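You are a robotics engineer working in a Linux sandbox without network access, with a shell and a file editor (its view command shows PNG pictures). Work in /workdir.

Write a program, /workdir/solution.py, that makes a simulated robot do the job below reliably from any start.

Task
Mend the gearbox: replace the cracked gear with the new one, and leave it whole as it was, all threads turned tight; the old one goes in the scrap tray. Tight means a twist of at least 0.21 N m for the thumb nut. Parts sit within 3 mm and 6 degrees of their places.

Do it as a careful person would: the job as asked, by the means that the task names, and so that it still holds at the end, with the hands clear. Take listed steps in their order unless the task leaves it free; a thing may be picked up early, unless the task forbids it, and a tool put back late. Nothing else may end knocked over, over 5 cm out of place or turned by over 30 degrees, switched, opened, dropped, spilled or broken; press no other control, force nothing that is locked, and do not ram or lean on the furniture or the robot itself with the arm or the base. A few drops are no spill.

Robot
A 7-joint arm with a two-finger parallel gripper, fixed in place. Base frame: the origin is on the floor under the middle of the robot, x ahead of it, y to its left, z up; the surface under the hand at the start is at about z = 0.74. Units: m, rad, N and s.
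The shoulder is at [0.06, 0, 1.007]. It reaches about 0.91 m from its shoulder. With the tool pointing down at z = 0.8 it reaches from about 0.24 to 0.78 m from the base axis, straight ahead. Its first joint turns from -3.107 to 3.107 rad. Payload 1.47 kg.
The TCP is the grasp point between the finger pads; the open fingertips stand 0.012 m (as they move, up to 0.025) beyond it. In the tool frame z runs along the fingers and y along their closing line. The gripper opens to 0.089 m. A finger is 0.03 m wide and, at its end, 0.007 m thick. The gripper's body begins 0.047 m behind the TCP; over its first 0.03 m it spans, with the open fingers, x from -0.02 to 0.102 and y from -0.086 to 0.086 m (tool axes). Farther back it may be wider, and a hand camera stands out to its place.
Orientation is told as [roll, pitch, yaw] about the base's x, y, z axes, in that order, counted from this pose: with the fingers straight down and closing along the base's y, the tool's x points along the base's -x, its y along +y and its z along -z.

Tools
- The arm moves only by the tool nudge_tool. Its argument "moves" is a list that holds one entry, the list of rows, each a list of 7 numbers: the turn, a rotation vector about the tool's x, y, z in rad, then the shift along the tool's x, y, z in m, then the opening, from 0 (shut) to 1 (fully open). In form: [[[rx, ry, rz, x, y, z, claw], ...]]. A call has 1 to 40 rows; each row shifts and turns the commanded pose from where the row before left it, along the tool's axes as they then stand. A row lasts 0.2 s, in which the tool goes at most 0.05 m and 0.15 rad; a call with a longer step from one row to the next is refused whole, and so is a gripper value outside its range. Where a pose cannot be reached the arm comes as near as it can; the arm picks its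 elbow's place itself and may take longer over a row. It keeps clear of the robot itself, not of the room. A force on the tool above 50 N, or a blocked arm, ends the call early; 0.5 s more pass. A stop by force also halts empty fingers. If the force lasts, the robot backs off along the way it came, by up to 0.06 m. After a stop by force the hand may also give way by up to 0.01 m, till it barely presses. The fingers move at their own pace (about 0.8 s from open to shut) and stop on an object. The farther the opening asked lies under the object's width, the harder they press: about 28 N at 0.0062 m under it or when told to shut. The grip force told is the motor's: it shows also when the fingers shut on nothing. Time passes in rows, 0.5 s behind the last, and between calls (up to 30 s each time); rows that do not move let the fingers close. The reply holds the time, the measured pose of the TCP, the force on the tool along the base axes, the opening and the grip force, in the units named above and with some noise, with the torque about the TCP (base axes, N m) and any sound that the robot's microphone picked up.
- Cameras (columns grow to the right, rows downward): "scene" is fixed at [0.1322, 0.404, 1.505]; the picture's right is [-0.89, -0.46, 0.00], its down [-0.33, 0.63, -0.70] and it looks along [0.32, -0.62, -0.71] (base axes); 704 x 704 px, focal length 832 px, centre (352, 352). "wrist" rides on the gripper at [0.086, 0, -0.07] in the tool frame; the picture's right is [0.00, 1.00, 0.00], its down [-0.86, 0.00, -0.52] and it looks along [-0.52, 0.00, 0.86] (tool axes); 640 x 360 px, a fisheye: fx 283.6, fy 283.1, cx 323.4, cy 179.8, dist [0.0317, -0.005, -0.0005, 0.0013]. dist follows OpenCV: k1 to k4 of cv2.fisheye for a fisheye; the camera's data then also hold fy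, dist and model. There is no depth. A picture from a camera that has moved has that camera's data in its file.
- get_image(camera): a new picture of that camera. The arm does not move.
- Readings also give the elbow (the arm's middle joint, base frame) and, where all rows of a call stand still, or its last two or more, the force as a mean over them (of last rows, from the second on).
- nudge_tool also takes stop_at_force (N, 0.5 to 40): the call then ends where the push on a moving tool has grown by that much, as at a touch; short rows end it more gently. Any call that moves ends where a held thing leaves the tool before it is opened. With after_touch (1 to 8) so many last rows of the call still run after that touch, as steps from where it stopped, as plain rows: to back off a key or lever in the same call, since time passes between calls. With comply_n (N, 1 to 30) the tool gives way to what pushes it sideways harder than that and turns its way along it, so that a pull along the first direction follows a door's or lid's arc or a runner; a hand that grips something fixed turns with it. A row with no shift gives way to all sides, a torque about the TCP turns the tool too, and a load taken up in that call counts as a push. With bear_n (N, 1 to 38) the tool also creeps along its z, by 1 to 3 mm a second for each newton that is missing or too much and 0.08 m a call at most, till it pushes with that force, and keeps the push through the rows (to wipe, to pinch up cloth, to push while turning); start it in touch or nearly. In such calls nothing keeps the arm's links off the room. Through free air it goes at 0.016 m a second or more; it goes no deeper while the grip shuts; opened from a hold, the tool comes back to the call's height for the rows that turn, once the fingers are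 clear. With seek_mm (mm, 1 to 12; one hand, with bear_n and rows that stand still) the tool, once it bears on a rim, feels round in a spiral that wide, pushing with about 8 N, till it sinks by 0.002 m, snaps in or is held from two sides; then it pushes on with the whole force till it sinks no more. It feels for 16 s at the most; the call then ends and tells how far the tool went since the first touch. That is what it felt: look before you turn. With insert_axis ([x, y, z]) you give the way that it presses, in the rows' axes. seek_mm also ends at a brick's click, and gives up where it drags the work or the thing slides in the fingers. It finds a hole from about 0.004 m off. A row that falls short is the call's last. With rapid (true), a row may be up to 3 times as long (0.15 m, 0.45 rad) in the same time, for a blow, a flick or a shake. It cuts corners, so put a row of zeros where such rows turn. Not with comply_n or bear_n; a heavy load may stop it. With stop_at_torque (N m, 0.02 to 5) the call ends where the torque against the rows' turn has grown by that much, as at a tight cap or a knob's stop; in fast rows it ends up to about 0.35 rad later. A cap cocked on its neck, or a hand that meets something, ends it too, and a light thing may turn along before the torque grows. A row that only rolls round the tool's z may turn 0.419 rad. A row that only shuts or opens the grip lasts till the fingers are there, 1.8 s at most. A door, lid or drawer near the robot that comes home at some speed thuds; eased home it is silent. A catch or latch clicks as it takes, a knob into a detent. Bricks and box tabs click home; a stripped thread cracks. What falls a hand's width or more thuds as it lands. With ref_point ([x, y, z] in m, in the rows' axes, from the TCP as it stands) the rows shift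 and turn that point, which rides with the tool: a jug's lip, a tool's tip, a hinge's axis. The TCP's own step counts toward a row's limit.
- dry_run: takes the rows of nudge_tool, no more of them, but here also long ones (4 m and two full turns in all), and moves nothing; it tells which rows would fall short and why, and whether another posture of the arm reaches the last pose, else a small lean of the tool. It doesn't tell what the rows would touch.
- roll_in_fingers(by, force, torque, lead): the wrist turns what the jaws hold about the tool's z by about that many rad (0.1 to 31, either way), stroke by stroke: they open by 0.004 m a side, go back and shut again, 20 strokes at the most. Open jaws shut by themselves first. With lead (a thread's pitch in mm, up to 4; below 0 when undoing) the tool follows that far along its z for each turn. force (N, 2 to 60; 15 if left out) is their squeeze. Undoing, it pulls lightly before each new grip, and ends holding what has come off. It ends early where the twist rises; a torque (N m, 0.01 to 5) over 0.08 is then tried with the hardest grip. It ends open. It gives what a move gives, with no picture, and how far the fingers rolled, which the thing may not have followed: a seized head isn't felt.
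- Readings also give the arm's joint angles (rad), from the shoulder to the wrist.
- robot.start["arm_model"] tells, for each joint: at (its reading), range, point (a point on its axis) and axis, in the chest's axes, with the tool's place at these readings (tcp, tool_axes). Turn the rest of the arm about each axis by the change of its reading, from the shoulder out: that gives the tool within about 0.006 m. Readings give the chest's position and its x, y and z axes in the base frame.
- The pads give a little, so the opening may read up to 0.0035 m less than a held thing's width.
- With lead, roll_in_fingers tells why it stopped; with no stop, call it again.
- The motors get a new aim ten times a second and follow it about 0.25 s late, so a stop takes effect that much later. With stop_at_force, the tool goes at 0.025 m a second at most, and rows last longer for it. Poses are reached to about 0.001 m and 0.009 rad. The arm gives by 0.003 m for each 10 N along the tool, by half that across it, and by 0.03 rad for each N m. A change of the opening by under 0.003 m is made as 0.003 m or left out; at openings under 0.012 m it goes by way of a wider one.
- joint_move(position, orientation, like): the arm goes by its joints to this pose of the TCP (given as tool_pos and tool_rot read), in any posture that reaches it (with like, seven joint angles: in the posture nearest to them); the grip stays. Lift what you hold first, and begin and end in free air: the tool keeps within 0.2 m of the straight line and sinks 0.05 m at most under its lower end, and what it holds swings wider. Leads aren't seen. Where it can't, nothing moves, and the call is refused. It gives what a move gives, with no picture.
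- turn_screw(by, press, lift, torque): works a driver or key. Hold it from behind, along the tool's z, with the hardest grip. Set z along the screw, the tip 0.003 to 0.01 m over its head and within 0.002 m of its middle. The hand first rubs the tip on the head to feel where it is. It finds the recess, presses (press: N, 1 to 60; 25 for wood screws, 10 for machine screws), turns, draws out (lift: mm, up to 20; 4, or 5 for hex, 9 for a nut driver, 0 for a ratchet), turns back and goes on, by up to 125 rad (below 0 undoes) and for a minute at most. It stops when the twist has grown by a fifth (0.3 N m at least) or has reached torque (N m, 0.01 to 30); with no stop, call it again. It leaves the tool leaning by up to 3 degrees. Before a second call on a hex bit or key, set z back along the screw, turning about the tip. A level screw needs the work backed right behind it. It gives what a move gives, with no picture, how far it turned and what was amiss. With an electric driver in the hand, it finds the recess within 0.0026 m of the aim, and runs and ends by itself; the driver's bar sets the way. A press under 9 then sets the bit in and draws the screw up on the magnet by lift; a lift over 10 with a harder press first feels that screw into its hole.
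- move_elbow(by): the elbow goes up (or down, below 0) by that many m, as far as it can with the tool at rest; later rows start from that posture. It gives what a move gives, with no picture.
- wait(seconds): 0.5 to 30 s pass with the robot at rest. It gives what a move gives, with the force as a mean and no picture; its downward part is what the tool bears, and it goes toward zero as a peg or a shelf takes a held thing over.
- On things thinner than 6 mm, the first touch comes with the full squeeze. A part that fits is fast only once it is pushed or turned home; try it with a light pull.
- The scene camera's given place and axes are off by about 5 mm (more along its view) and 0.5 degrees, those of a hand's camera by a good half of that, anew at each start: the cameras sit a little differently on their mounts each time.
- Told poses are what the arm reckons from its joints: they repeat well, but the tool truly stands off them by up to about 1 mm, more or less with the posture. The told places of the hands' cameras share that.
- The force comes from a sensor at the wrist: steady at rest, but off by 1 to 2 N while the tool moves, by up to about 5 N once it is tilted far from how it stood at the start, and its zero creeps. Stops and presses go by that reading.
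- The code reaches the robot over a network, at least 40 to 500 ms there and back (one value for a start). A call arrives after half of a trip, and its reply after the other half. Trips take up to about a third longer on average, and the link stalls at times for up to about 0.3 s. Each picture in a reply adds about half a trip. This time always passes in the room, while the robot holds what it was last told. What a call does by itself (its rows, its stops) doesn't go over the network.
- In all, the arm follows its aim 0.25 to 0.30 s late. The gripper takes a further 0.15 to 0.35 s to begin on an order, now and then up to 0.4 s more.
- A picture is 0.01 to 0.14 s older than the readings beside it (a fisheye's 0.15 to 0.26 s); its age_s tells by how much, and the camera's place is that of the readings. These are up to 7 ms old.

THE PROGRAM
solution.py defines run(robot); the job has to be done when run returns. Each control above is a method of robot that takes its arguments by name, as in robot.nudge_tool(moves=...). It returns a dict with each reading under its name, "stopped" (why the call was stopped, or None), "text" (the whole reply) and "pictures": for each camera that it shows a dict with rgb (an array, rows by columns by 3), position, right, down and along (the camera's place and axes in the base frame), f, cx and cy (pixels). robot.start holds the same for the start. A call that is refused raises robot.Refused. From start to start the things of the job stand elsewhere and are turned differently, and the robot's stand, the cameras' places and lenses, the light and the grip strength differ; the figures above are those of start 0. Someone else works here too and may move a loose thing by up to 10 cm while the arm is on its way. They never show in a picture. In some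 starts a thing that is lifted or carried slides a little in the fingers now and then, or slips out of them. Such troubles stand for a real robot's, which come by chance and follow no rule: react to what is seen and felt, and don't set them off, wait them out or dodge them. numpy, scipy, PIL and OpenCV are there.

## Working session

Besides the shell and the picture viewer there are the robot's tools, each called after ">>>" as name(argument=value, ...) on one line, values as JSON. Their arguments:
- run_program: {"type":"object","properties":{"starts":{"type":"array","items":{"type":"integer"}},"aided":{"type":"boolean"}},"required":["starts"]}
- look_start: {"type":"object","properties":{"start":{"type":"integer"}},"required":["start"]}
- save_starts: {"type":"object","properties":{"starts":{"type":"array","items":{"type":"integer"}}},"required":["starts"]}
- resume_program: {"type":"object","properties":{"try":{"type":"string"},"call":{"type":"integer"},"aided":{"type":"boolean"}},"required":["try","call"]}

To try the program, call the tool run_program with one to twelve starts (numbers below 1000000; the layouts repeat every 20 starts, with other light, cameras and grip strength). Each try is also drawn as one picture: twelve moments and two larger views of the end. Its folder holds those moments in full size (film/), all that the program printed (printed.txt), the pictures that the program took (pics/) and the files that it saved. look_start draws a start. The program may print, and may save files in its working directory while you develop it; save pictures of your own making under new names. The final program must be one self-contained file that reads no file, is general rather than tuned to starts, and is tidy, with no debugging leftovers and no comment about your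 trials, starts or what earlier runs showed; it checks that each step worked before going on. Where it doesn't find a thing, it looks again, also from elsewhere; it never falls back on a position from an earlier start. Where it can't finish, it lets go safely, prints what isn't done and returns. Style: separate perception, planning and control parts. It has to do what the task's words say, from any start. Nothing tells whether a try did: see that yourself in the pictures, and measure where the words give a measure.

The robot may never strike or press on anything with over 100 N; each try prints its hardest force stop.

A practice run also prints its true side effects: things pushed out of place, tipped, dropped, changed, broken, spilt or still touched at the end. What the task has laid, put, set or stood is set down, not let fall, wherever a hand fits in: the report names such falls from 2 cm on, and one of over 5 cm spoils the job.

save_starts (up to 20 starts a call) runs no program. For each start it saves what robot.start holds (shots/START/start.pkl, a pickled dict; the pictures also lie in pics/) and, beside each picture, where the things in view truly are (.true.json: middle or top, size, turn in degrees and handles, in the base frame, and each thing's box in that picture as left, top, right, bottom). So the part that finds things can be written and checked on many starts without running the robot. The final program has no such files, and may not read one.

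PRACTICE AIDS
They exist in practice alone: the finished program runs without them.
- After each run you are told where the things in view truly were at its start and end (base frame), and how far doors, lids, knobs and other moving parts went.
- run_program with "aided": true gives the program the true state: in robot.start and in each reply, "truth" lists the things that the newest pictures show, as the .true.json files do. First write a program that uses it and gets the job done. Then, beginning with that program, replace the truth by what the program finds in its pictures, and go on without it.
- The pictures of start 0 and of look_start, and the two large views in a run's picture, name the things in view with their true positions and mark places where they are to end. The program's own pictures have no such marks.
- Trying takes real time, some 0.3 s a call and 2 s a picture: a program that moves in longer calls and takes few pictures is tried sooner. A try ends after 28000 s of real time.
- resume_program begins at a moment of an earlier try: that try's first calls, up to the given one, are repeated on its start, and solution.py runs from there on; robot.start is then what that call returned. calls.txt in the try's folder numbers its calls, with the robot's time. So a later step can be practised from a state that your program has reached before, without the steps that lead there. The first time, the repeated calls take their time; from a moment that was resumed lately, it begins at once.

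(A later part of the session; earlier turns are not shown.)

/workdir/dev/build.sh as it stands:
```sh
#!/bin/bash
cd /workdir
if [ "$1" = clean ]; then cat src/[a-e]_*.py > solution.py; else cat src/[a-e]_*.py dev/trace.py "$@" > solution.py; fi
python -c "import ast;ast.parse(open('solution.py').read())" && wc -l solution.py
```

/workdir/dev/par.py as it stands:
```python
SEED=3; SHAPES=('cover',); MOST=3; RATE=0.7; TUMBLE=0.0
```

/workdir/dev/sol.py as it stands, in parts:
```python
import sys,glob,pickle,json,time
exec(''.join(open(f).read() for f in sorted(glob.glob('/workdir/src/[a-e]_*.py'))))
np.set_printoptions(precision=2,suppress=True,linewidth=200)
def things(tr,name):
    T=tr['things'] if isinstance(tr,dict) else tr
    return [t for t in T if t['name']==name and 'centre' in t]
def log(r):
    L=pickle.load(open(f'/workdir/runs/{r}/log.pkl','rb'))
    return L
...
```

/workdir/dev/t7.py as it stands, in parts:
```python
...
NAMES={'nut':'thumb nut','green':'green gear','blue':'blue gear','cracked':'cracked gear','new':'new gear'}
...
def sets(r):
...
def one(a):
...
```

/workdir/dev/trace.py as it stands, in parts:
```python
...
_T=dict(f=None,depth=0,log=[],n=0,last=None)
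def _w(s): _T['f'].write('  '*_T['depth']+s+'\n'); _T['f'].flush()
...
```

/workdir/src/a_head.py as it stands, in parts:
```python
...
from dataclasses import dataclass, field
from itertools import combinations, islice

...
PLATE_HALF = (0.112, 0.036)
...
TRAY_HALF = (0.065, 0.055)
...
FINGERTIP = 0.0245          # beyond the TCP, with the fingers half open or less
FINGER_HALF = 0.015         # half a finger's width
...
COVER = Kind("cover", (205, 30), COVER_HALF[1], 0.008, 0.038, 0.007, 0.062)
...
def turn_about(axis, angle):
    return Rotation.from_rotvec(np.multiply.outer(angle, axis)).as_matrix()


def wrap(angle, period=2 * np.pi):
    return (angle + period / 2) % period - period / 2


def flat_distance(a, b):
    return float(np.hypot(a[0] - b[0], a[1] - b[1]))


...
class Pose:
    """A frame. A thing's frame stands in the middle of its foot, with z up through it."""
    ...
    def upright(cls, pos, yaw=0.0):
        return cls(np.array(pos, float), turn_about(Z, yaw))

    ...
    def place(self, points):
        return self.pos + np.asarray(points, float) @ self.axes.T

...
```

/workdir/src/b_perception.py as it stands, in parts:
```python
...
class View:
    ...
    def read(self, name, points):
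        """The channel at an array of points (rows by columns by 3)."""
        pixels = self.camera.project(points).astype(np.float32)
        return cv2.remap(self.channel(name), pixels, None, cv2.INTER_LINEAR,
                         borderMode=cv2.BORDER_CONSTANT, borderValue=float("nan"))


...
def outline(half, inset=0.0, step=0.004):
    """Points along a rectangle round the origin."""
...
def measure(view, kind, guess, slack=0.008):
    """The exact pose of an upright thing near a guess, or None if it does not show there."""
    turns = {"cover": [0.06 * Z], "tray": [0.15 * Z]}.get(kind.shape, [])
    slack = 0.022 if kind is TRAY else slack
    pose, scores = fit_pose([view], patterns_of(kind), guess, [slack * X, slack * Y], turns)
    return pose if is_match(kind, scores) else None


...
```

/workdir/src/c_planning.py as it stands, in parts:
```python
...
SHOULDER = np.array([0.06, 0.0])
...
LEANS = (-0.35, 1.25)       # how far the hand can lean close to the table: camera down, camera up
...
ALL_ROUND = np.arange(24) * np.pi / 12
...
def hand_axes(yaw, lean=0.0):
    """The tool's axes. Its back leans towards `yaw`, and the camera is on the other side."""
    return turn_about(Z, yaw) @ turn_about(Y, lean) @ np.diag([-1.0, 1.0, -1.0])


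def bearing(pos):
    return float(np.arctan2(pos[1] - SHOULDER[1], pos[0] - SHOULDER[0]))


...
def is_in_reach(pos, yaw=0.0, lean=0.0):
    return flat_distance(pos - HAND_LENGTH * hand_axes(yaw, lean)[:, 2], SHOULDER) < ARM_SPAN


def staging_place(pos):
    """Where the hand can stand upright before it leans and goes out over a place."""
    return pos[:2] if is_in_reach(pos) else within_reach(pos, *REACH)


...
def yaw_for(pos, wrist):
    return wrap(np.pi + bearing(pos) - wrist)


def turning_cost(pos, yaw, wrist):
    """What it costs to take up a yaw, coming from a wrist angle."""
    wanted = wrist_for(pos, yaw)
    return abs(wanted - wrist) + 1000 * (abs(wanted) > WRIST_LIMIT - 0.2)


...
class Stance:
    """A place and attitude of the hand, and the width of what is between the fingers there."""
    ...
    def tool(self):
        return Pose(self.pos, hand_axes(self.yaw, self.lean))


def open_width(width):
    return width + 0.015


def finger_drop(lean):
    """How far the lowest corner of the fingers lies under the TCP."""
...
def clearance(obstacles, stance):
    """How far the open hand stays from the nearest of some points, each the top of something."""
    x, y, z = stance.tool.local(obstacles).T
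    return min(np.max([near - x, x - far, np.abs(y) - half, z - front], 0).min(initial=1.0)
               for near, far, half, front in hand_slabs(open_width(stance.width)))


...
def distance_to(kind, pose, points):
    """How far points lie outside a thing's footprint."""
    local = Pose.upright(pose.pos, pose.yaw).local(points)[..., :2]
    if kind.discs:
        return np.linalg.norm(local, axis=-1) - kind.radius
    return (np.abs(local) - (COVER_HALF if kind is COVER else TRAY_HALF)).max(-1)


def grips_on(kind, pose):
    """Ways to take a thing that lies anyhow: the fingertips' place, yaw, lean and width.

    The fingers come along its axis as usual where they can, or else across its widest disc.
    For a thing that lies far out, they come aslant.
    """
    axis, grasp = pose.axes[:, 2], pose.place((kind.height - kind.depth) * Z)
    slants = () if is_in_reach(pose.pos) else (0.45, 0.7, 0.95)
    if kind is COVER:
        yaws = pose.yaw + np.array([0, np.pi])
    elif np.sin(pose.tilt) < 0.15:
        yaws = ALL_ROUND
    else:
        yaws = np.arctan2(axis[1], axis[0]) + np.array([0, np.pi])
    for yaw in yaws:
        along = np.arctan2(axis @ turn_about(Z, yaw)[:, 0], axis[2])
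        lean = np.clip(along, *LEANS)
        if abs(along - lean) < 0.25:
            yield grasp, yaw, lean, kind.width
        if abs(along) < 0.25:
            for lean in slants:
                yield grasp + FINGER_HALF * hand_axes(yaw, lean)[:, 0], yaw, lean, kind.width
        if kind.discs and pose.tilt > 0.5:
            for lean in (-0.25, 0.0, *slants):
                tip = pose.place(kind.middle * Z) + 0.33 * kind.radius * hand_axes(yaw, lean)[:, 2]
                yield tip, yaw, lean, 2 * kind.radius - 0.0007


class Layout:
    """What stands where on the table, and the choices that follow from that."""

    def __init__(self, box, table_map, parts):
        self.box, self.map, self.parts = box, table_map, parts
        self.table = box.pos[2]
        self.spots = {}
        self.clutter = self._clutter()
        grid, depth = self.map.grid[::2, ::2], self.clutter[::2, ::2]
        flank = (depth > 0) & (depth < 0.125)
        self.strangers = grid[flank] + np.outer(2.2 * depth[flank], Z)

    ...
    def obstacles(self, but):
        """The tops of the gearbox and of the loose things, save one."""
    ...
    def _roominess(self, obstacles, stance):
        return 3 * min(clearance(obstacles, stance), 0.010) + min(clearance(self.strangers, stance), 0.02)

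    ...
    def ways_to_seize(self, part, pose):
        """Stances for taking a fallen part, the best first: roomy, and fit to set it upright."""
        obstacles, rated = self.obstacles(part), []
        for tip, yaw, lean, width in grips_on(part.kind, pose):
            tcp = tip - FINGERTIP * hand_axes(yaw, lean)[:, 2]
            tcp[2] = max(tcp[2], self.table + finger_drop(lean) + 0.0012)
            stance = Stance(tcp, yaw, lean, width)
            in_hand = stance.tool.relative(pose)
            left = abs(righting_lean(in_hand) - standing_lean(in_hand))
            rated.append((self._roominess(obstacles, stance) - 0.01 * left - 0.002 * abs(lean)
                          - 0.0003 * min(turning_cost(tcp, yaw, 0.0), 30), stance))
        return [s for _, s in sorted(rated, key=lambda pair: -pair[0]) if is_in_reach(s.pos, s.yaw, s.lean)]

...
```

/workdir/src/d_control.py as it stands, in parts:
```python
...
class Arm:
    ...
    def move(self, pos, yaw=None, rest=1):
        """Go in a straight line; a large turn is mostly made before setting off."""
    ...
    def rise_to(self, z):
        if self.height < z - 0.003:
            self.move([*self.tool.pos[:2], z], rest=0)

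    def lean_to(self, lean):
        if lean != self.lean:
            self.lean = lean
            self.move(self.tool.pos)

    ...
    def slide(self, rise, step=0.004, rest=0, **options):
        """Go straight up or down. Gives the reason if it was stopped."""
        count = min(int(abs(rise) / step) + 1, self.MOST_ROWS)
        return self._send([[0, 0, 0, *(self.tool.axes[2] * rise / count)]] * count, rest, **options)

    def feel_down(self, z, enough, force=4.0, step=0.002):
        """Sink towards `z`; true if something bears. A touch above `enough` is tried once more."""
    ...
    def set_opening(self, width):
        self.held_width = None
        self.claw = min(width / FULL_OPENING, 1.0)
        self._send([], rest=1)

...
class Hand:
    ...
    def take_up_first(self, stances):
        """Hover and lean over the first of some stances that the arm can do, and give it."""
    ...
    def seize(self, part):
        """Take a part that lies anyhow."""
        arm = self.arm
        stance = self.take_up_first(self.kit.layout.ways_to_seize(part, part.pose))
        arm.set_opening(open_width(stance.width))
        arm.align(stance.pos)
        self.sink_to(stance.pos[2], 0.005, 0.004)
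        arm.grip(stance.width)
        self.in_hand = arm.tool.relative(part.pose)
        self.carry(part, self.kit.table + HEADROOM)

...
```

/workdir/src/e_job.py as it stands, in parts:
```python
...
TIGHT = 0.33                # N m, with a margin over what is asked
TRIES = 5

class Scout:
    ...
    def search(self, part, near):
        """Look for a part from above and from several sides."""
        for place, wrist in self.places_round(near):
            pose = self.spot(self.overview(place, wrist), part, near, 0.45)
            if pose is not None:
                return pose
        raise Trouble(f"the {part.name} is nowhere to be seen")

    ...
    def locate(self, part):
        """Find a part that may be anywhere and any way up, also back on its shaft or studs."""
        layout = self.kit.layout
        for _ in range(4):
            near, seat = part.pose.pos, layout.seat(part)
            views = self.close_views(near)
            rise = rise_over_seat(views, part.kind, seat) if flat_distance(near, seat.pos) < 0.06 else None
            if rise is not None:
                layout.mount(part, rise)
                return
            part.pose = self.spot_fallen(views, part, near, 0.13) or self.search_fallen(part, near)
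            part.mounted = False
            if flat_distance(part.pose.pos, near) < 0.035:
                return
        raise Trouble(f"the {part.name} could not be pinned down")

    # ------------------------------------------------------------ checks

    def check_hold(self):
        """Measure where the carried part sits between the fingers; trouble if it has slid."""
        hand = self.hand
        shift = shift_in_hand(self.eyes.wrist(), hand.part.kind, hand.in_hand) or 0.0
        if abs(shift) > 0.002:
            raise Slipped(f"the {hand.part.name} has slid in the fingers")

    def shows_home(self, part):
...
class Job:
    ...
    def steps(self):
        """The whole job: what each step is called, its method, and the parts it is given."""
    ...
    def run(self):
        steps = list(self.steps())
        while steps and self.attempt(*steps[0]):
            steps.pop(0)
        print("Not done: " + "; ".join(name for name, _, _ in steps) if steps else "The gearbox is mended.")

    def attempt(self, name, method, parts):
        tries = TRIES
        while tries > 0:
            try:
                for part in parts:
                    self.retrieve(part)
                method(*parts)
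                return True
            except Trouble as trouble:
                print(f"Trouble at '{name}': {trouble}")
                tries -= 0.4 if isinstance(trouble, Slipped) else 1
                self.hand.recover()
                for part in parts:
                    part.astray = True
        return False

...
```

View /workdir/runs/021_start18/film.png

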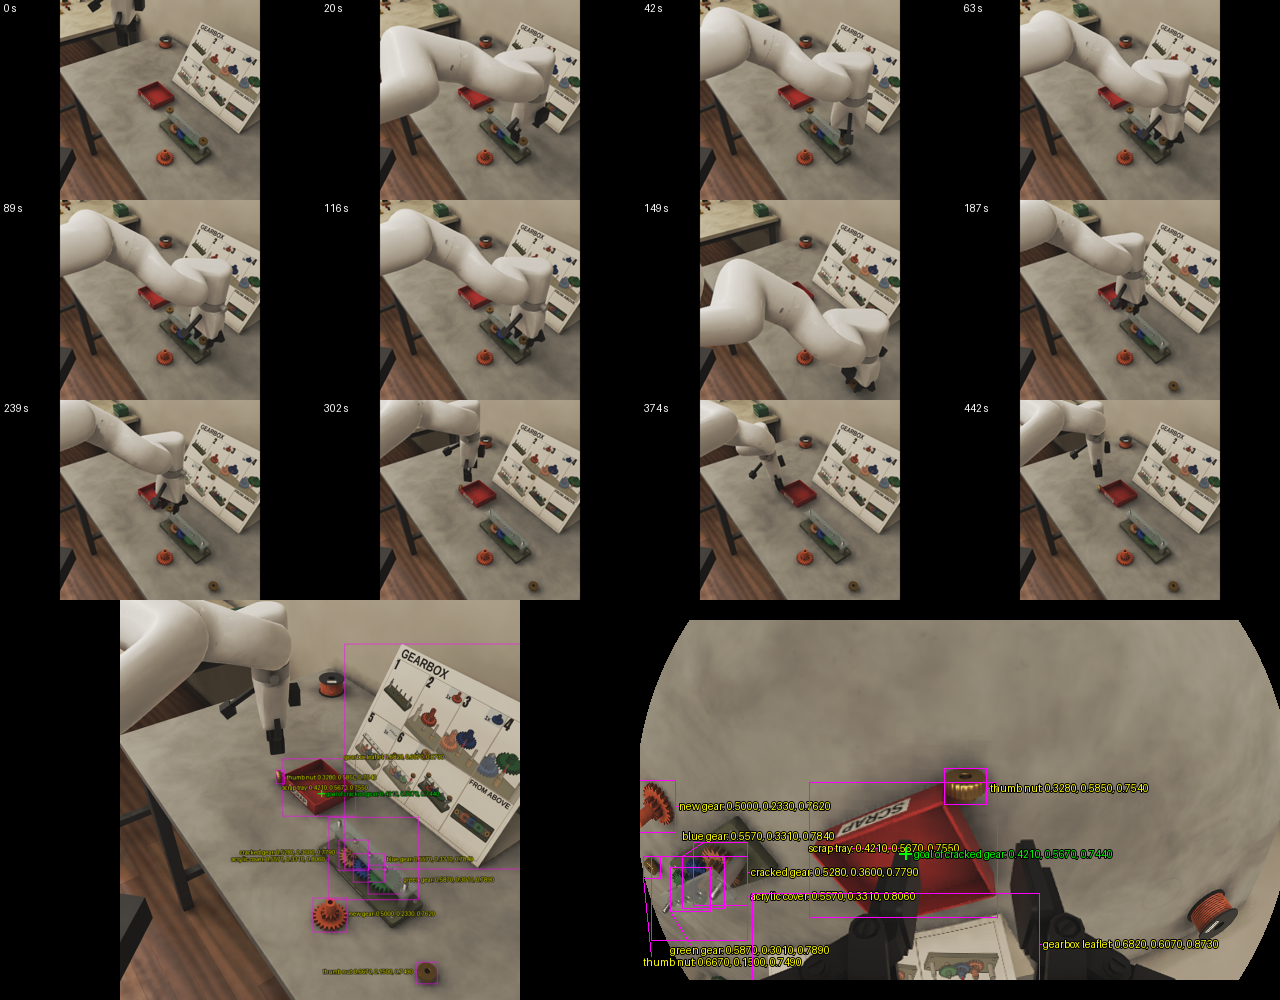

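```bash
cd /workdir && awk '/> attempt\(take off the nut at the new/{f=1} f' runs/021_start18/trace.txt | cut -c1-190 | sed -n 131,230p | grep -v "PIC\|fit_pose" | grep -v "^ *#.* [0-9]*r  " ; python - <<'EOF'
exec(open('/workdir/dev/t7.py').read().split("def one(a)")[0])
L=log('021_start18')
for i,e in enumerate(L):
    t=things(e['truth'],'scrap tray'); n=things(e['truth'],'thumb nut')
    print(i,e['tag'],[x.get('centre') for x in t if 'centre' in x],[(x['centre'],x['tilt']) for x in n if x['centre'][1]>0.41])
EOF
```

```text
      < search_fallen P([341.7, 589.1, 752.0] -3.105 t70.9)
      > close_views([0.3417, 0.5891, 0.752])
      < close_views [View, View, View]
      > spot_fallen([View, View, View], nut at the new gear, [0.3417, 0.5891, 0.752], 0.1300)
        . best_pose() -> [P([341.7, 592.0, 752.6] -2.721 t77.9), 0.8634]
        . best_pose() -> [P([341.6, 591.3, 752.0] -2.750 t75.8), 0.9589]
        . best_pose() -> [P([340.5, 592.6, 752.8] -2.659 t80.3), 0.8698]
        . best_pose() -> [P([343.1, 593.4, 754.5] -2.587 t90.0), 0.7360]
        . find_fallen(nut, [0.3417, 0.5891, 0.752], 0.1300, 0.7399, function) -> P([341.6, 591.3, 752.0] -2.750 t75.8)
      < spot_fallen P([341.6, 591.3, 752.0] -2.750 t75.8)
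    > seize(nut at the new gear)
      > take_up_first([S([331.3, 587.1, 774.4] y0.39 l0.00 w0.029), S([316.5, 581.0, 763.1] y-2.75 l1.25 w0.029), S([326.8, 585.2, 773.8] y0.39 l-0.25 w0.029), S([331.3, 587.1, 774.4] y-2.75
      < take_up_first S([331.3, 587.1, 774.4] y0.39 l0.00 w0.029)
      #166 22r {'stop_at_force': 6.0} t310 p[331.7, 587.4, 793.5] r[-0.002, 0.002, 0.389] F[-0.3, -0.2, 0.9] Tz-0.01 w0.0444 q1.0 0.8 0.3 1.4 -0.2 1.0 -2.3 stopped in row 20: the force on th
      #167 5r {'stop_at_force': 6.0} t311 p[331.3, 587.5, 793.6] r[-0.002, 0.002, 0.389] F[-0.1, 0.1, 0.7] Tz0.0 w0.0444 q1.0 0.8 0.3 1.4 -0.2 1.0 -2.3 stopped in row 3: the force on the too
      !! Trouble('the hand met something on its way down')
    !! Trouble('the hand met something on its way down')
  > recover()
    > let_go()
  > retrieve(nut at the new gear)
    > locate(nut at the new gear)
      > close_views([0.3416, 0.5913, 0.752])
      < close_views [View, View, View]
      > spot_fallen([View, View, View], nut at the new gear, [0.3416, 0.5913, 0.752], 0.1300)
        . best_pose() -> [P([336.5, 589.8, 754.5] -2.640 t90.0), 0.9002]
        . find_fallen(nut, [0.3416, 0.5913, 0.752], 0.1300, 0.7399, function) -> P([336.5, 589.8, 754.5] -2.640 t90.0)
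      < spot_fallen P([336.5, 589.8, 754.5] -2.640 t90.0)
    > seize(nut at the new gear)
      > take_up_first([S([322.2, 582.0, 773.5] y0.50 l-0.25 w0.029), S([326.4, 584.3, 774.1] y0.50 l0.00 w0.029), S([326.4, 584.3, 774.1] y-2.64 l0.00 w0.029), S([330.7, 586.6, 773.5] y-2.64
        #180 dry_run 'None'
      < take_up_first S([322.2, 582.0, 773.5] y0.50 l-0.25 w0.029)
      #187 23r {'stop_at_force': 6.0} t342 p[323.4, 583.1, 793.8] r[0.005, -0.246, 0.492] F[0.0, 0.3, 0.8] Tz0.0 w0.0440 q1.0 0.7 0.2 1.7 -0.4 0.6 -2.1 stopped in row 20: the force on the to
      #188 6r {'stop_at_force': 6.0} t343 p[323.6, 582.6, 793.6] r[0.005, -0.246, 0.492] F[0.0, 0.2, 0.4] Tz0.0 w0.0440 q1.0 0.7 0.2 1.7 -0.5 0.6 -2.1 stopped in row 3: the force on the tool
      !! Trouble('the hand met something on its way down')
    !! Trouble('the hand met something on its way down')
  > recover()
    > let_go()
  > retrieve(nut at the new gear)
    > locate(nut at the new gear)
      > close_views([0.3365, 0.5898, 0.7545])
      < close_views [View, View, View]
      > spot_fallen([View, View, View], nut at the new gear, [0.3365, 0.5898, 0.7545], 0.1300)
        . best_pose() -> [P([337.0, 589.0, 754.5] -2.723 t90.0), 0.8905]
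        . find_fallen(nut, [0.3365, 0.5898, 0.7545], 0.1300, 0.7399, function) -> P([337.0, 589.0, 754.5] -2.723 t90.0)
      < spot_fallen P([337.0, 589.0, 754.5] -2.723 t90.0)
    > seize(nut at the new gear)
      > take_up_first([S([322.1, 582.3, 773.5] y0.42 l-0.25 w0.029), S([326.5, 584.3, 774.1] y0.42 l0.00 w0.029), S([326.5, 584.3, 774.1] y-2.72 l0.00 w0.029), S([330.9, 586.3, 773.5] y-2.72
        #202 dry_run 'None'
      < take_up_first S([322.1, 582.3, 773.5] y0.42 l-0.25 w0.029)
      #207 23r {'stop_at_force': 6.0} t374 p[323.1, 583.0, 792.6] r[-0.002, -0.248, 0.417] F[-0.1, 0.2, 0.6] Tz-0.01 w0.0440 q1.1 0.7 0.2 1.7 -0.4 0.7 -2.1 stopped in row 21: the force on th
      #208 5r {'stop_at_force': 6.0} t375 p[323.2, 583.7, 792.6] r[-0.002, -0.253, 0.417] F[-0.4, -0.1, 0.7] Tz0.0 w0.0440 q1.1 0.7 0.2 1.7 -0.4 0.7 -2.1 stopped in row 3: the force on the t
      !! Trouble('the hand met something on its way down')
    !! Trouble('the hand met something on its way down')
0 1 [[0.409, 0.55, 0.755]] []
1 3 [[0.409, 0.55, 0.755]] []
2 5 [[0.409, 0.55, 0.755]] []
3 7 [[0.409, 0.55, 0.755]] []
4 9 [[0.409, 0.55, 0.755]] []
5 12 [[0.409, 0.55, 0.755]] []
6 15 [[0.409, 0.55, 0.755]] []
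7 17 [[0.409, 0.55, 0.755]] []
8 20 [[0.409, 0.55, 0.755]] []
9 23 [[0.409, 0.55, 0.755]] []
10 88 [] []
11 140 [[0.417, 0.562, 0.755]] [([0.332, 0.588, 0.755], 71)]
12 143 [[0.417, 0.562, 0.755]] [([0.332, 0.588, 0.755], 71)]
13 146 [[0.417, 0.562, 0.755]] [([0.332, 0.588, 0.755], 71)]
14 149 [[0.417, 0.562, 0.755]] [([0.332, 0.588, 0.755], 71)]
15 151 [[0.417, 0.562, 0.755]] [([0.332, 0.588, 0.755], 71)]
16 153 [[0.417, 0.562, 0.755]] [([0.332, 0.588, 0.755], 71)]
17 156 [[0.417, 0.562, 0.755]] [([0.332, 0.588, 0.755], 71)]
18 159 [[0.417, 0.562, 0.755]] [([0.332, 0.588, 0.755], 71)]
19 162 [[0.417, 0.562, 0.755]] [([0.332, 0.588, 0.755], 71)]
20 173 [[0.417, 0.563, 0.755]] [([0.328, 0.585, 0.754], 90)]
21 176 [[0.417, 0.563, 0.755]] [([0.328, 0.585, 0.754], 90)]
22 179 [[0.417, 0.563, 0.755]] [([0.328, 0.585, 0.754], 90)]
23 195 [[0.418, 0.564, 0.755]] [([0.328, 0.585, 0.754], 90)]
24 198 [[0.418, 0.564, 0.755]] [([0.328, 0.585, 0.754], 90)]
25 201 [[0.418, 0.564, 0.755]] [([0.328, 0.585, 0.754], 90)]
26 215 [[0.419, 0.565, 0.755]] [([0.328, 0.585, 0.754], 90)]
27 218 [[0.419, 0.565, 0.755]] [([0.328, 0.585, 0.754], 90)]
28 221 [[0.419, 0.565, 0.755]] [([0.328, 0.585, 0.754], 90)]
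29 235 [[0.42, 0.566, 0.755]] [([0.328, 0.585, 0.754], 90)]
30 238 [[0.42, 0.566, 0.755]] [([0.328, 0.585, 0.754], 90)]
31 241 [[0.42, 0.566, 0.755]] [([0.328, 0.585, 0.754], 90)]
```

```bash
cd /workdir && cat > dev/sub.py <<'EOF'
def sub(path, old, new):
    path='/workdir/src/'+{'H':'a_head.py','V':'b_perception.py','P':'c_planning.py','C':'d_control.py','J':'e_job.py'}[path]
    s=open(path).read(); assert s.count(old)==1,(path,old,s.count(old)); open(path,'w').write(s.replace(old,new))
EOF
python - <<'EOF'
exec(open('/workdir/dev/sub.py').read())
s=open('/workdir/src/c_planning.py').read()
a=s.index('def grips_on('); b=s.index('class Layout:')
s=s[:a]+'''def grips_on(kind, pose):
    """Ways to take a thing that lies anyhow: a point of it between the fingertips, yaw, lean, width,
    and how far the fingertips' middle is to be from that point along the tool's x.

    The fingers come along its axis as usual where they can, or else across its widest disc.
    For a thing that lies far out, they come aslant.
    """
    axis, grasp = pose.axes[:, 2], pose.place((kind.height - kind.depth) * Z)
    slants = () if is_in_reach(pose.pos) else (0.45, 0.7, 0.95)
    if kind is COVER:
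        yaws = pose.yaw + np.array([0, np.pi])
    elif np.sin(pose.tilt) < 0.15:
        yaws = ALL_ROUND
    else:
        yaws = np.arctan2(axis[1], axis[0]) + np.array([0, np.pi])
    for yaw in yaws:
        along = np.arctan2(axis @ turn_about(Z, yaw)[:, 0], axis[2])
        lean = np.clip(along, *LEANS)
        if abs(along - lean) < 0.25:
            yield from ((grasp, yaw, lean, kind.width, offset) for offset in (0.0, 0.007, -0.007))
        if abs(along) < 0.25:
            yield from ((grasp, yaw, lean, kind.width, FINGER_HALF) for lean in slants)
        if kind.discs and pose.tilt > 0.5:
            for lean, offset in product((-0.25, 0.0, *slants), (0.0, 0.006, -0.006, 0.012, -0.012)):
                beyond = pose.place(kind.middle * Z) + 0.33 * kind.radius * hand_axes(yaw, lean)[:, 2]
                yield beyond, yaw, lean, 2 * kind.radius - 0.0007, offset


'''+s[b:]
open('/workdir/src/c_planning.py','w').write(s)
sub('H','import combinations, islice','import combinations, islice, product')
sub('P','''        for tip, yaw, lean, width in grips_on(part.kind, pose):
            tcp = tip - FINGERTIP * hand_axes(yaw, lean)[:, 2]
''','''        for point, yaw, lean, width, offset in grips_on(part.kind, pose):
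            tcp = point + hand_axes(yaw, lean) @ [offset, 0.0, -FINGERTIP]
''')
sub('P','''            rated.append((self._roominess(obstacles, stance) - 0.01 * left - 0.002 * abs(lean)
                          - 0.0003 * min(turning_cost(tcp, yaw, 0.0), 30), stance))
''','''            flaws = (0.01 * left + 0.002 * abs(lean) + 0.8 * abs(offset) + 0.0003 * min(turning_cost(tcp, yaw, 0.0), 30)
                     + 0.02 * sum(stance.is_like(other) for other in self.tried))
            rated.append((self._roominess(obstacles, stance) - flaws, stance))
''')
sub('P','''"""Stances for taking a fallen part, the best first: roomy, and fit to set it upright."""''','''"""Stances for taking a fallen part, the best first: roomy, untried, and fit to set it upright."""''')
sub('P','''        return Pose(self.pos, hand_axes(self.yaw, self.lean))

''','''        return Pose(self.pos, hand_axes(self.yaw, self.lean))

    def is_like(self, other):
        """Whether the fingertips are in much the same place."""
        tips = [stance.tool.place(FINGERTIP * Z) for stance in (self, other)]
        return np.linalg.norm(tips[0] - tips[1]) < 0.004 and abs(wrap(self.yaw - other.yaw, np.pi)) < 0.3

''')
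sub('P','''        self.spots = {}
''','''        self.spots = {}             # places kept free for parts
        self.tried = []             # stances in which the hand has gone for fallen parts
''')
sub('C','''        stance = self.take_up_first(self.kit.layout.ways_to_seize(part, part.pose))
''','''        stance = self.take_up_first(layout.ways_to_seize(part, part.pose))
        layout.tried.append(stance)
''')
sub('C','''        """Take a part that lies anyhow."""
        arm = self.arm
''','''        """Take a part that lies anyhow."""
        arm, layout = self.arm, self.kit.layout
''')
sub('J','''            if flat_distance(part.pose.pos, near) < 0.035:
                return
''','''            if flat_distance(part.pose.pos, near) < 0.035:
                self.refresh_round(part, views)
                return
''')
sub('J','''    # ------------------------------------------------------------ checks
''','''    def refresh_round(self, part, views):
        """Measure the loose things next to a fallen part anew, as it may have shifted them."""
        for other in self.kit.parts:
            if other is not part and not other.mounted and distance_to(other.kind, other.pose, part.pose.pos) < 0.08:
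                found = [pose for pose in (measure(view, other.kind, other.pose) for view in views) if pose]
                if found:
                    other.pose = Pose.upright(np.median([p.pos for p in found], 0), np.median([p.yaw for p in found]))

    # ------------------------------------------------------------ checks
''')
sub('J','TRIES = 5','TRIES = 8')
EOF
dev/build.sh
```

```text
1968 solution.py
```

>>> run_program(starts=[18,6,1,10,38,26,21,30], aided=true)

```text
start 18: the program ran to its end; ended at 744 s after 387 calls; force stops 0; side effects: none; picture: runs/022_start18/film.png
truly, at the start (base frame, m): new gear middle [0.5, 0.233, 0.762], turned -108.0 degrees; blue gear middle [0.557, 0.331, 0.784], turned -45.0 degrees; green gear middle [0.587, 0.301, 0.789], turned -45.0 degrees; acrylic cover middle [0.557, 0.331, 0.806], turned -45.0 degrees; thumb nut middle [0.492, 0.396, 0.818], turned -45.0 degrees; thumb nut middle [0.622, 0.266, 0.818], turned -45.0 degrees; cracked gear middle [0.528, 0.36, 0.779], turned -45.0 degrees; scrap tray top [0.409, 0.55, 0.744], turned -45.0 degrees; scrap tray middle [0.409, 0.55, 0.755], turned -45.0 degrees
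truly, at the end (base frame, m): new gear middle [0.528, 0.361, 0.779], turned -92.0 degrees; blue gear middle [0.557, 0.331, 0.784], turned -53.0 degrees; green gear middle [0.587, 0.301, 0.789], turned 120.0 degrees; acrylic cover middle [0.557, 0.331, 0.806], turned -45.0 degrees; thumb nut middle [0.492, 0.396, 0.818], turned -12.0 degrees; thumb nut middle [0.622, 0.266, 0.818], turned -3.0 degrees; cracked gear middle [0.408, 0.549, 0.766], turned -30.0 degrees; scrap tray top [0.409, 0.55, 0.744], turned -45.0 degrees; scrap tray middle [0.409, 0.55, 0.755], turned -45.0 degrees; gearbox leaflet middle [0.682, 0.607, 0.873], turned -45.0 degrees
The gearbox is mended.
clock 743.2 calls 387 pics 42

start 6: the program ran to its end; ended at 994 s after 446 calls; force stops 0; side effects: none; picture: runs/022_start6/film.png
truly, at the start (base frame, m): new gear middle [0.533, -0.319, 0.762], turned 27.0 degrees; blue gear middle [0.478, -0.16, 0.784], turned -90.0 degrees; green gear middle [0.478, -0.202, 0.789], turned -90.0 degrees; acrylic cover middle [0.478, -0.16, 0.806], turned -90.0 degrees; thumb nut middle [0.478, -0.068, 0.818], turned -90.0 degrees; thumb nut middle [0.478, -0.252, 0.818], turned -90.0 degrees; cracked gear middle [0.478, -0.118, 0.779], turned -90.0 degrees; scrap tray top [0.528, 0.1, 0.744], turned -90.0 degrees
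truly, at the end (base frame, m): new gear middle [0.478, -0.118, 0.779], turned 73.0 degrees; blue gear middle [0.478, -0.16, 0.784], turned -60.0 degrees; green gear middle [0.478, -0.202, 0.789], turned 175.0 degrees; acrylic cover middle [0.478, -0.16, 0.806], turned -90.0 degrees; thumb nut middle [0.478, -0.068, 0.818], turned -76.0 degrees; thumb nut middle [0.478, -0.252, 0.818], turned -57.0 degrees; cracked gear middle [0.529, 0.098, 0.766], turned -90.0 degrees; scrap tray top [0.528, 0.1, 0.744], turned -90.0 degrees; scrap tray middle [0.528, 0.1, 0.755], turned -90.0 degrees; gearbox leaflet middle [0.743, -0.122, 0.873], turned -81.0 degrees
Trouble at 'take off the nut at the green gear': it slipped out of the fingers
The gearbox is mended.
clock 992.0 calls 446 pics 51

start 1: the program ran to its end; ended at 942 s after 480 calls; force stops 0; side effects: none; picture: runs/022_start1/film.png
truly, at the start (base frame, m): new gear middle [0.536, 0.359, 0.762], turned -106.0 degrees; blue gear middle [0.451, 0.296, 0.784], turned -45.0 degrees; green gear middle [0.481, 0.266, 0.789], turned -45.0 degrees; acrylic cover middle [0.451, 0.296, 0.806], turned -45.0 degrees; thumb nut middle [0.386, 0.361, 0.818], turned -45.0 degrees; thumb nut middle [0.516, 0.231, 0.818], turned -45.0 degrees; cracked gear middle [0.422, 0.325, 0.779], turned -45.0 degrees; scrap tray top [0.343, 0.436, 0.744], turned -147.0 degrees; scrap tray middle [0.343, 0.436, 0.755], turned -147.0 degrees
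truly, at the end (base frame, m): new gear middle [0.421, 0.325, 0.779], turned -106.0 degrees; blue gear middle [0.451, 0.296, 0.784], turned -31.0 degrees; green gear middle [0.481, 0.266, 0.789], turned -50.0 degrees; acrylic cover middle [0.451, 0.295, 0.806], turned -45.0 degrees; thumb nut middle [0.386, 0.361, 0.818], turned -37.0 degrees; thumb nut middle [0.516, 0.231, 0.818], turned -63.0 degrees; cracked gear middle [0.345, 0.436, 0.766], turned -30.0 degrees; scrap tray top [0.343, 0.436, 0.744], turned -147.0 degrees; scrap tray middle [0.343, 0.436, 0.755], turned -147.0 degrees; gearbox leaflet middle [0.746, 0.398, 0.873], turned -48.0 degrees
Trouble at 'take off the nut at the green gear': it slipped out of the fingers
Trouble at 'take off the nut at the green gear': it slipped out of the fingers
The gearbox is mended.
clock 941.1 calls 480 pics 56

start 10: the program ran to its end; ended at 917 s after 427 calls; force stops 0; side effects: none; picture: runs/022_start10/film.png
truly, at the start (base frame, m): new gear middle [0.515, -0.297, 0.762], turned -71.0 degrees; blue gear middle [0.478, -0.01, 0.784], turned -90.0 degrees; green gear middle [0.478, -0.052, 0.789], turned -90.0 degrees; acrylic cover middle [0.478, -0.01, 0.806], turned -90.0 degrees; thumb nut middle [0.478, 0.082, 0.818], turned -90.0 degrees; thumb nut middle [0.478, -0.102, 0.818], turned -90.0 degrees; cracked gear middle [0.478, 0.032, 0.779], turned -90.0 degrees; scrap tray top [0.511, 0.174, 0.744], turned 147.0 degrees; scrap tray middle [0.511, 0.174, 0.755], turned 147.0 degrees; gearbox leaflet middle [0.728, 0.028, 0.873], turned -85.0 degrees
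truly, at the end (base frame, m): new gear middle [0.478, 0.032, 0.779], turned -23.0 degrees; blue gear middle [0.478, -0.01, 0.784], turned -90.0 degrees; green gear middle [0.478, -0.052, 0.789], turned -122.0 degrees; acrylic cover middle [0.478, -0.011, 0.806], turned -90.0 degrees; thumb nut middle [0.478, 0.082, 0.818], turned -64.0 degrees; thumb nut middle [0.478, -0.102, 0.818], turned -65.0 degrees; cracked gear middle [0.512, 0.173, 0.766], turned -75.0 degrees; scrap tray top [0.511, 0.174, 0.744], turned 147.0 degrees; scrap tray middle [0.511, 0.174, 0.755], turned 147.0 degrees; gearbox leaflet middle [0.728, 0.028, 0.873], turned -85.0 degrees
Trouble at 'fit the green gear': the green gear has slid in the fingers
The gearbox is mended.
clock 916.1 calls 427 pics 52

start 38: the program ran to its end; ended at 758 s after 393 calls; force stops 0; side effects: none; picture: runs/022_start38/film.png
truly, at the start (base frame, m): new gear middle [0.5, 0.233, 0.762], turned -108.0 degrees; blue gear middle [0.557, 0.331, 0.784], turned -45.0 degrees; green gear middle [0.587, 0.302, 0.789], turned -45.0 degrees; acrylic cover middle [0.557, 0.331, 0.806], turned -45.0 degrees; thumb nut middle [0.492, 0.396, 0.818], turned -45.0 degrees; thumb nut middle [0.622, 0.266, 0.818], turned -45.0 degrees; cracked gear middle [0.528, 0.361, 0.779], turned -45.0 degrees; scrap tray top [0.409, 0.55, 0.744], turned -45.0 degrees
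truly, at the end (base frame, m): new gear middle [0.527, 0.361, 0.779], turned -92.0 degrees; blue gear middle [0.557, 0.331, 0.784], turned -69.0 degrees; green gear middle [0.587, 0.301, 0.789], turned -164.0 degrees; acrylic cover middle [0.557, 0.331, 0.806], turned -45.0 degrees; thumb nut middle [0.492, 0.396, 0.818], turned -14.0 degrees; thumb nut middle [0.622, 0.266, 0.818], turned -3.0 degrees; cracked gear middle [0.409, 0.549, 0.766], turned -30.0 degrees; scrap tray top [0.409, 0.55, 0.744], turned -45.0 degrees; scrap tray middle [0.409, 0.55, 0.755], turned -45.0 degrees; gearbox leaflet middle [0.682, 0.607, 0.873], turned -45.0 degrees
The gearbox is mended.
clock 757.6 calls 393 pics 44

start 26: the program ran to its end; ended at 1153 s after 528 calls; force stops 0; side effects: none; picture: runs/022_start26/film.png
truly, at the start (base frame, m): new gear middle [0.533, -0.319, 0.762], turned 27.0 degrees; blue gear middle [0.478, -0.16, 0.784], turned -90.0 degrees; green gear middle [0.478, -0.202, 0.789], turned -90.0 degrees; acrylic cover middle [0.478, -0.16, 0.806], turned -90.0 degrees; thumb nut middle [0.478, -0.068, 0.818], turned -90.0 degrees; thumb nut middle [0.478, -0.252, 0.818], turned -90.0 degrees; cracked gear middle [0.478, -0.118, 0.779], turned -90.0 degrees; scrap tray top [0.528, 0.1, 0.744], turned -90.0 degrees
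truly, at the end (base frame, m): new gear middle [0.478, -0.118, 0.779], turned 25.0 degrees; blue gear middle [0.478, -0.16, 0.784], turned -79.0 degrees; green gear middle [0.478, -0.201, 0.789], turned -180.0 degrees; acrylic cover middle [0.478, -0.16, 0.806], turned -90.0 degrees; thumb nut middle [0.478, -0.068, 0.818], turned -71.0 degrees; thumb nut middle [0.478, -0.252, 0.818], turned -100.0 degrees; cracked gear middle [0.529, 0.097, 0.766], turned -90.0 degrees; scrap tray top [0.528, 0.1, 0.744], turned -90.0 degrees; scrap tray middle [0.528, 0.1, 0.755], turned -90.0 degrees; gearbox leaflet middle [0.743, -0.122, 0.873], turned -81.0 degrees
Trouble at 'fit the new gear': it slipped out of the fingers
Trouble at 'screw on the nut at the green gear': it slipped out of the fingers
Trouble at 'screw on the nut at the green gear': it slipped out of the fingers
The gearbox is mended.
clock 1151.5 calls 528 pics 67

start 21: the program ran to its end; ended at 747 s after 400 calls; force stops 0; side effects: none; picture: runs/022_start21/film.png
truly, at the start (base frame, m): new gear middle [0.537, 0.359, 0.762], turned -106.0 degrees; blue gear middle [0.451, 0.296, 0.784], turned -45.0 degrees; green gear middle [0.481, 0.266, 0.789], turned -45.0 degrees; acrylic cover middle [0.451, 0.296, 0.806], turned -45.0 degrees; thumb nut middle [0.386, 0.361, 0.818], turned -45.0 degrees; thumb nut middle [0.516, 0.231, 0.818], turned -45.0 degrees; cracked gear middle [0.422, 0.325, 0.779], turned -45.0 degrees; scrap tray top [0.343, 0.436, 0.744], turned -147.0 degrees; scrap tray middle [0.343, 0.436, 0.755], turned -147.0 degrees; gearbox leaflet middle [0.746, 0.398, 0.873], turned -48.0 degrees
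truly, at the end (base frame, m): new gear middle [0.422, 0.325, 0.779], turned -98.0 degrees; blue gear middle [0.451, 0.295, 0.784], turned -38.0 degrees; green gear middle [0.481, 0.266, 0.789], turned -46.0 degrees; acrylic cover middle [0.451, 0.295, 0.806], turned -45.0 degrees; thumb nut middle [0.386, 0.361, 0.818], turned -32.0 degrees; thumb nut middle [0.516, 0.231, 0.818], turned -1.0 degrees; cracked gear middle [0.345, 0.435, 0.766], turned -30.0 degrees; scrap tray top [0.343, 0.436, 0.744], turned -147.0 degrees; scrap tray middle [0.343, 0.436, 0.755], turned -147.0 degrees; gearbox leaflet middle [0.746, 0.398, 0.873], turned -48.0 degrees
The gearbox is mended.
clock 746.3 calls 400 pics 42

start 30: the program ran to its end; ended at 755 s after 406 calls; force stops 0; side effects: none; picture: runs/022_start30/film.png
truly, at the start (base frame, m): new gear middle [0.515, -0.297, 0.762], turned -71.0 degrees; blue gear middle [0.478, -0.01, 0.784], turned -90.0 degrees; green gear middle [0.478, -0.052, 0.789], turned -90.0 degrees; acrylic cover middle [0.478, -0.01, 0.806], turned -90.0 degrees; thumb nut middle [0.478, 0.082, 0.818], turned -90.0 degrees; thumb nut middle [0.478, -0.102, 0.818], turned -90.0 degrees; cracked gear middle [0.478, 0.032, 0.779], turned -90.0 degrees; scrap tray top [0.511, 0.174, 0.744], turned 147.0 degrees; gearbox leaflet middle [0.728, 0.028, 0.873], turned -85.0 degrees
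truly, at the end (base frame, m): new gear middle [0.478, 0.031, 0.779], turned -26.0 degrees; blue gear middle [0.478, -0.01, 0.784], turned -90.0 degrees; green gear middle [0.478, -0.052, 0.789], turned -90.0 degrees; acrylic cover middle [0.478, -0.011, 0.806], turned -90.0 degrees; thumb nut middle [0.478, 0.082, 0.818], turned -63.0 degrees; thumb nut middle [0.478, -0.102, 0.818], turned -63.0 degrees; cracked gear middle [0.511, 0.173, 0.766], turned -75.0 degrees; scrap tray top [0.511, 0.174, 0.744], turned 147.0 degrees; scrap tray middle [0.511, 0.174, 0.755], turned 147.0 degrees; gearbox leaflet middle [0.728, 0.028, 0.873], turned -85.0 degrees
The gearbox is mended.
clock 754.1 calls 406 pics 42
```

```bash
cd /workdir && cp -r src bak/src_v2b && cat > dev/slips.py <<'EOF'
exec(open('/workdir/dev/t7.py').read().split("def one(a)")[0])
import re
NAMES['cover']='acrylic cover'
for pat in sys.argv[1:]:
  for d in sorted(glob.glob(f'/workdir/runs/{pat}_*')):
    r=d.split('/')[-1]; T=open(d+'/trace.txt').read().split('\n')
    if not any('Slipped' in l for l in T): continue
    L=log(r); print('==',r); S=iter(sets(r)); pend=None; step=''
    for l in T:
        l=l.strip()
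        if l.startswith('> attempt'): step=l[10:].split(',')[0]
        if l.startswith('#') and 'left the tool' in l:
            pend=np.array(eval(re.search(r' p(\[.*?\])',l).group(1)))/1e3
        if l.startswith('< close_views'):
            part,idx=next(S)
            if pend is not None:
                ts=[t for i in idx for t in things(L[i]['truth'],NAMES[part])] if L[idx[0]]['truth'] else []
                t=min(ts,key=lambda t:flat_distance(t['centre'],pend)) if ts else None
                print('  ',step,'| tcp z %.0f'%(pend[2]*1e3-740),t and 'went %.0f mm, z %.0f, tilt %s'%(flat_distance(t['centre'],pend)*1e3,t['centre'][2]*1e3-740,t['tilt']))
                pend=None
        if l.startswith('> seize'): print('      seize')
        if l.startswith('> drag'): print('      drag')
        if l.startswith('> search_fallen'): print('      search')
EOF
python dev/slips.py 015 020 021 022
```

```text
== 015_start10
   fit the cover | tcp z 122 went 8 mm, z 4, tilt 0
== 015_start2
   put the cracked gear in the tray | tcp z 107 went 1 mm, z 39, tilt 0
== 020_start1
   fit the cover | tcp z 123 went 40 mm, z 4, tilt 0
      drag
== 020_start18
   put the cracked gear in the tray | tcp z 125 went 1 mm, z 39, tilt 0
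   put the cracked gear in the tray | tcp z 180 went 102 mm, z 22, tilt 0
== 020_start2
== 020_start6
   take off the nut at the green gear | tcp z 126 went 65 mm, z 9, tilt 0
   take off the nut at the new gear | tcp z 126 went 176 mm, z 9, tilt 0
   fit the blue gear | tcp z 146 went 52 mm, z 17, tilt 0
== 021_start18
   take off the nut at the new gear | tcp z 126 went 180 mm, z 15, tilt 71
      search
      seize
      seize
      seize
      seize
      seize
== 022_start1
   take off the nut at the green gear | tcp z 128 went 106 mm, z 8, tilt 180
      seize
      seize
   take off the nut at the green gear | tcp z 55 went 13 mm, z 9, tilt 0
== 022_start10
== 022_start26
   fit the new gear | tcp z 150 went 3 mm, z 22, tilt 0
   screw on the nut at the green gear | tcp z 126 went 89 mm, z 14, tilt 90
      seize
      seize
   screw on the nut at the green gear | tcp z 127 went 2 mm, z 9, tilt 0
== 022_start6
   take off the nut at the green gear | tcp z 126 went 77 mm, z 14, tilt 90
      seize
```

```bash
cd /workdir && cat > dev/inject2.py <<'EOF'


# ---- development fault injector: leaves the carried part in an awkward place to exercise the recovery
_I=dict(n=0,rng=None,busy=False)
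def _target(job,rng):
    kit,lay,part=job.kit,job.layout,job.hand.part; r=part.kind.radius
    what=rng.choice(PLACES)
    if what=='traywall':
        o=outline(TRAY_HALF,-r-0.002); p=kit.tray.pose.place(o[rng.integers(len(o))])
    elif what=='intray':
        p=kit.tray.pose.place([rng.uniform(-1,1)*(0.06-r),rng.uniform(-1,1)*(0.05-r),0])
    elif what=='plate':
        o=outline(PLATE_HALF,-r*rng.uniform(0.3,1.1)); p=lay.box.place(o[rng.integers(len(o))])
    elif what=='onbox':
        p=lay.box.place([rng.uniform(-0.1,0.1),rng.uniform(-0.025,0.025),0])
    elif what=='other':
        os_=[q for q in kit.parts if not q.mounted and q is not part and q is not kit.tray]
        q=os_[rng.integers(len(os_))]; p=q.pose.pos+(q.kind.radius+r*rng.uniform(0.5,1.1))*turn_about(Z,rng.uniform(0,6.3))[:,0]
    else:
        for _ in range(100):
            b=bearing(job.arm.tool.pos)+rng.uniform(-0.35,0.35); p=np.r_[SHOULDER+rng.uniform(0.70,0.78)*np.array([np.cos(b),np.sin(b)]),kit.table]
            if np.linalg.norm(lay.strangers[:,:2]-p[:2],axis=1).min()>r+0.01: break
    return what,p
def _inject(f,name,k):
    job=_T.get('job')
    if job is None or _I['busy']: return f(**k)
    if _I['rng'] is None: _I['rng']=np.random.default_rng([SEED,int(abs(job.scout.eyes.tcp_in_camera).sum()*1e7)])
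    rng=_I['rng']; hand,arm=job.hand,job.arm
    if name=='nudge_tool' and hand.part is not None and arm.held_width is not None and not hand.part.astray and arm.height>hand.travel_height-0.004 \
            and hand.part.kind.shape in SHAPES and _I['n']<MOST and 'bear_n' not in k and 'stop_at_force' not in k and len(k['moves'][0])>3 and rng.random()<RATE:
        _I['n']+=1; _I['busy']=True; n0=_T['depth']
        what,p=_target(job,rng); tumble=rng.random()<TUMBLE
        lean=rng.uniform(0.8,1.25) if tumble else (0.55 if what=='far' else 0.0)
        _w('INJECT %s %s lean %.2f'%(hand.part.name,what,lean)); print('inject',hand.part.name,what,'tumble'*int(tumble))
        back,yaw0,z=arm.tool.pos.copy(),arm.yaw,hand.travel_height+0.01
        yaw=yaw_for(p,0.0 if what=='far' else rng.uniform(-1,1)*(0.8 if tumble else 2.4))
        tcp=p-hand_axes(yaw,lean)@hand.in_hand.place(hand.part.kind.middle*Z); held=arm.held_width
        try:
            arm.move([*staging_place(tcp),z],yaw); arm.lean_to(lean); arm.move([*tcp[:2],z])
            for zz in np.arange(z,job.kit.table+hand.drop+0.006,-0.005):
                if clearance(np.vstack([job.layout.obstacles(hand.part),job.layout.strangers]),Stance(np.r_[tcp[:2],zz-0.005],yaw,lean,arm.opening))<0.003: break
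            arm.feel_down(zz,1.0,3.0,0.005)
        except Trouble as t: _w('inject trouble %s'%t)
        arm.set_opening(arm.opening+0.012); arm.slide(0.0,rest=3)
        arm.rise_to(z); arm.move([*staging_place(arm.tool.pos),arm.height]); arm.lean_to(0.0)
        d=back-arm.tool.pos; d[2]=0; d*=min(1,0.15/np.linalg.norm(d))
        arm.move(arm.tool.pos+d)
        _w('INJECT END'); _I['busy']=False; arm.held_width=held; arm.claw=0.0
        r=dict(f(moves=[[[0,0,0,0,0,0,0]]])); r['stopped']='the held thing left the tool (injected)'
        return r
    return f(**k)
_T['inject']=_inject
EOF
python - <<'EOF'
exec(open('/workdir/dev/sub.py').read())
sub('J','''        steps = list(self.steps())
        while steps and self.attempt(*steps[0]):
            steps.pop(0)
''','''        steps = list(self.steps())
        while steps and (self.attempt(*steps[0]) or self.can_wait(*steps[0][1:])):
            steps.pop(0)
''')
sub('J','''    def attempt(self, name, method, parts):''','''    def can_wait(self, method, parts):
        """A part that is off the box but out of the hand's grasp is tried again when it is needed."""
        return method == self.lay_aside and not parts[0].mounted

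    def attempt(self, name, method, parts):''')
EOF
echo "SEED=1; SHAPES=('nut',); MOST=4; RATE=0.5; TUMBLE=0.6; PLACES=['traywall','intray','plate','onbox','other','far']" > dev/par.py; dev/build.sh dev/par.py dev/inject2.py
```

```text
2025 solution.py
```

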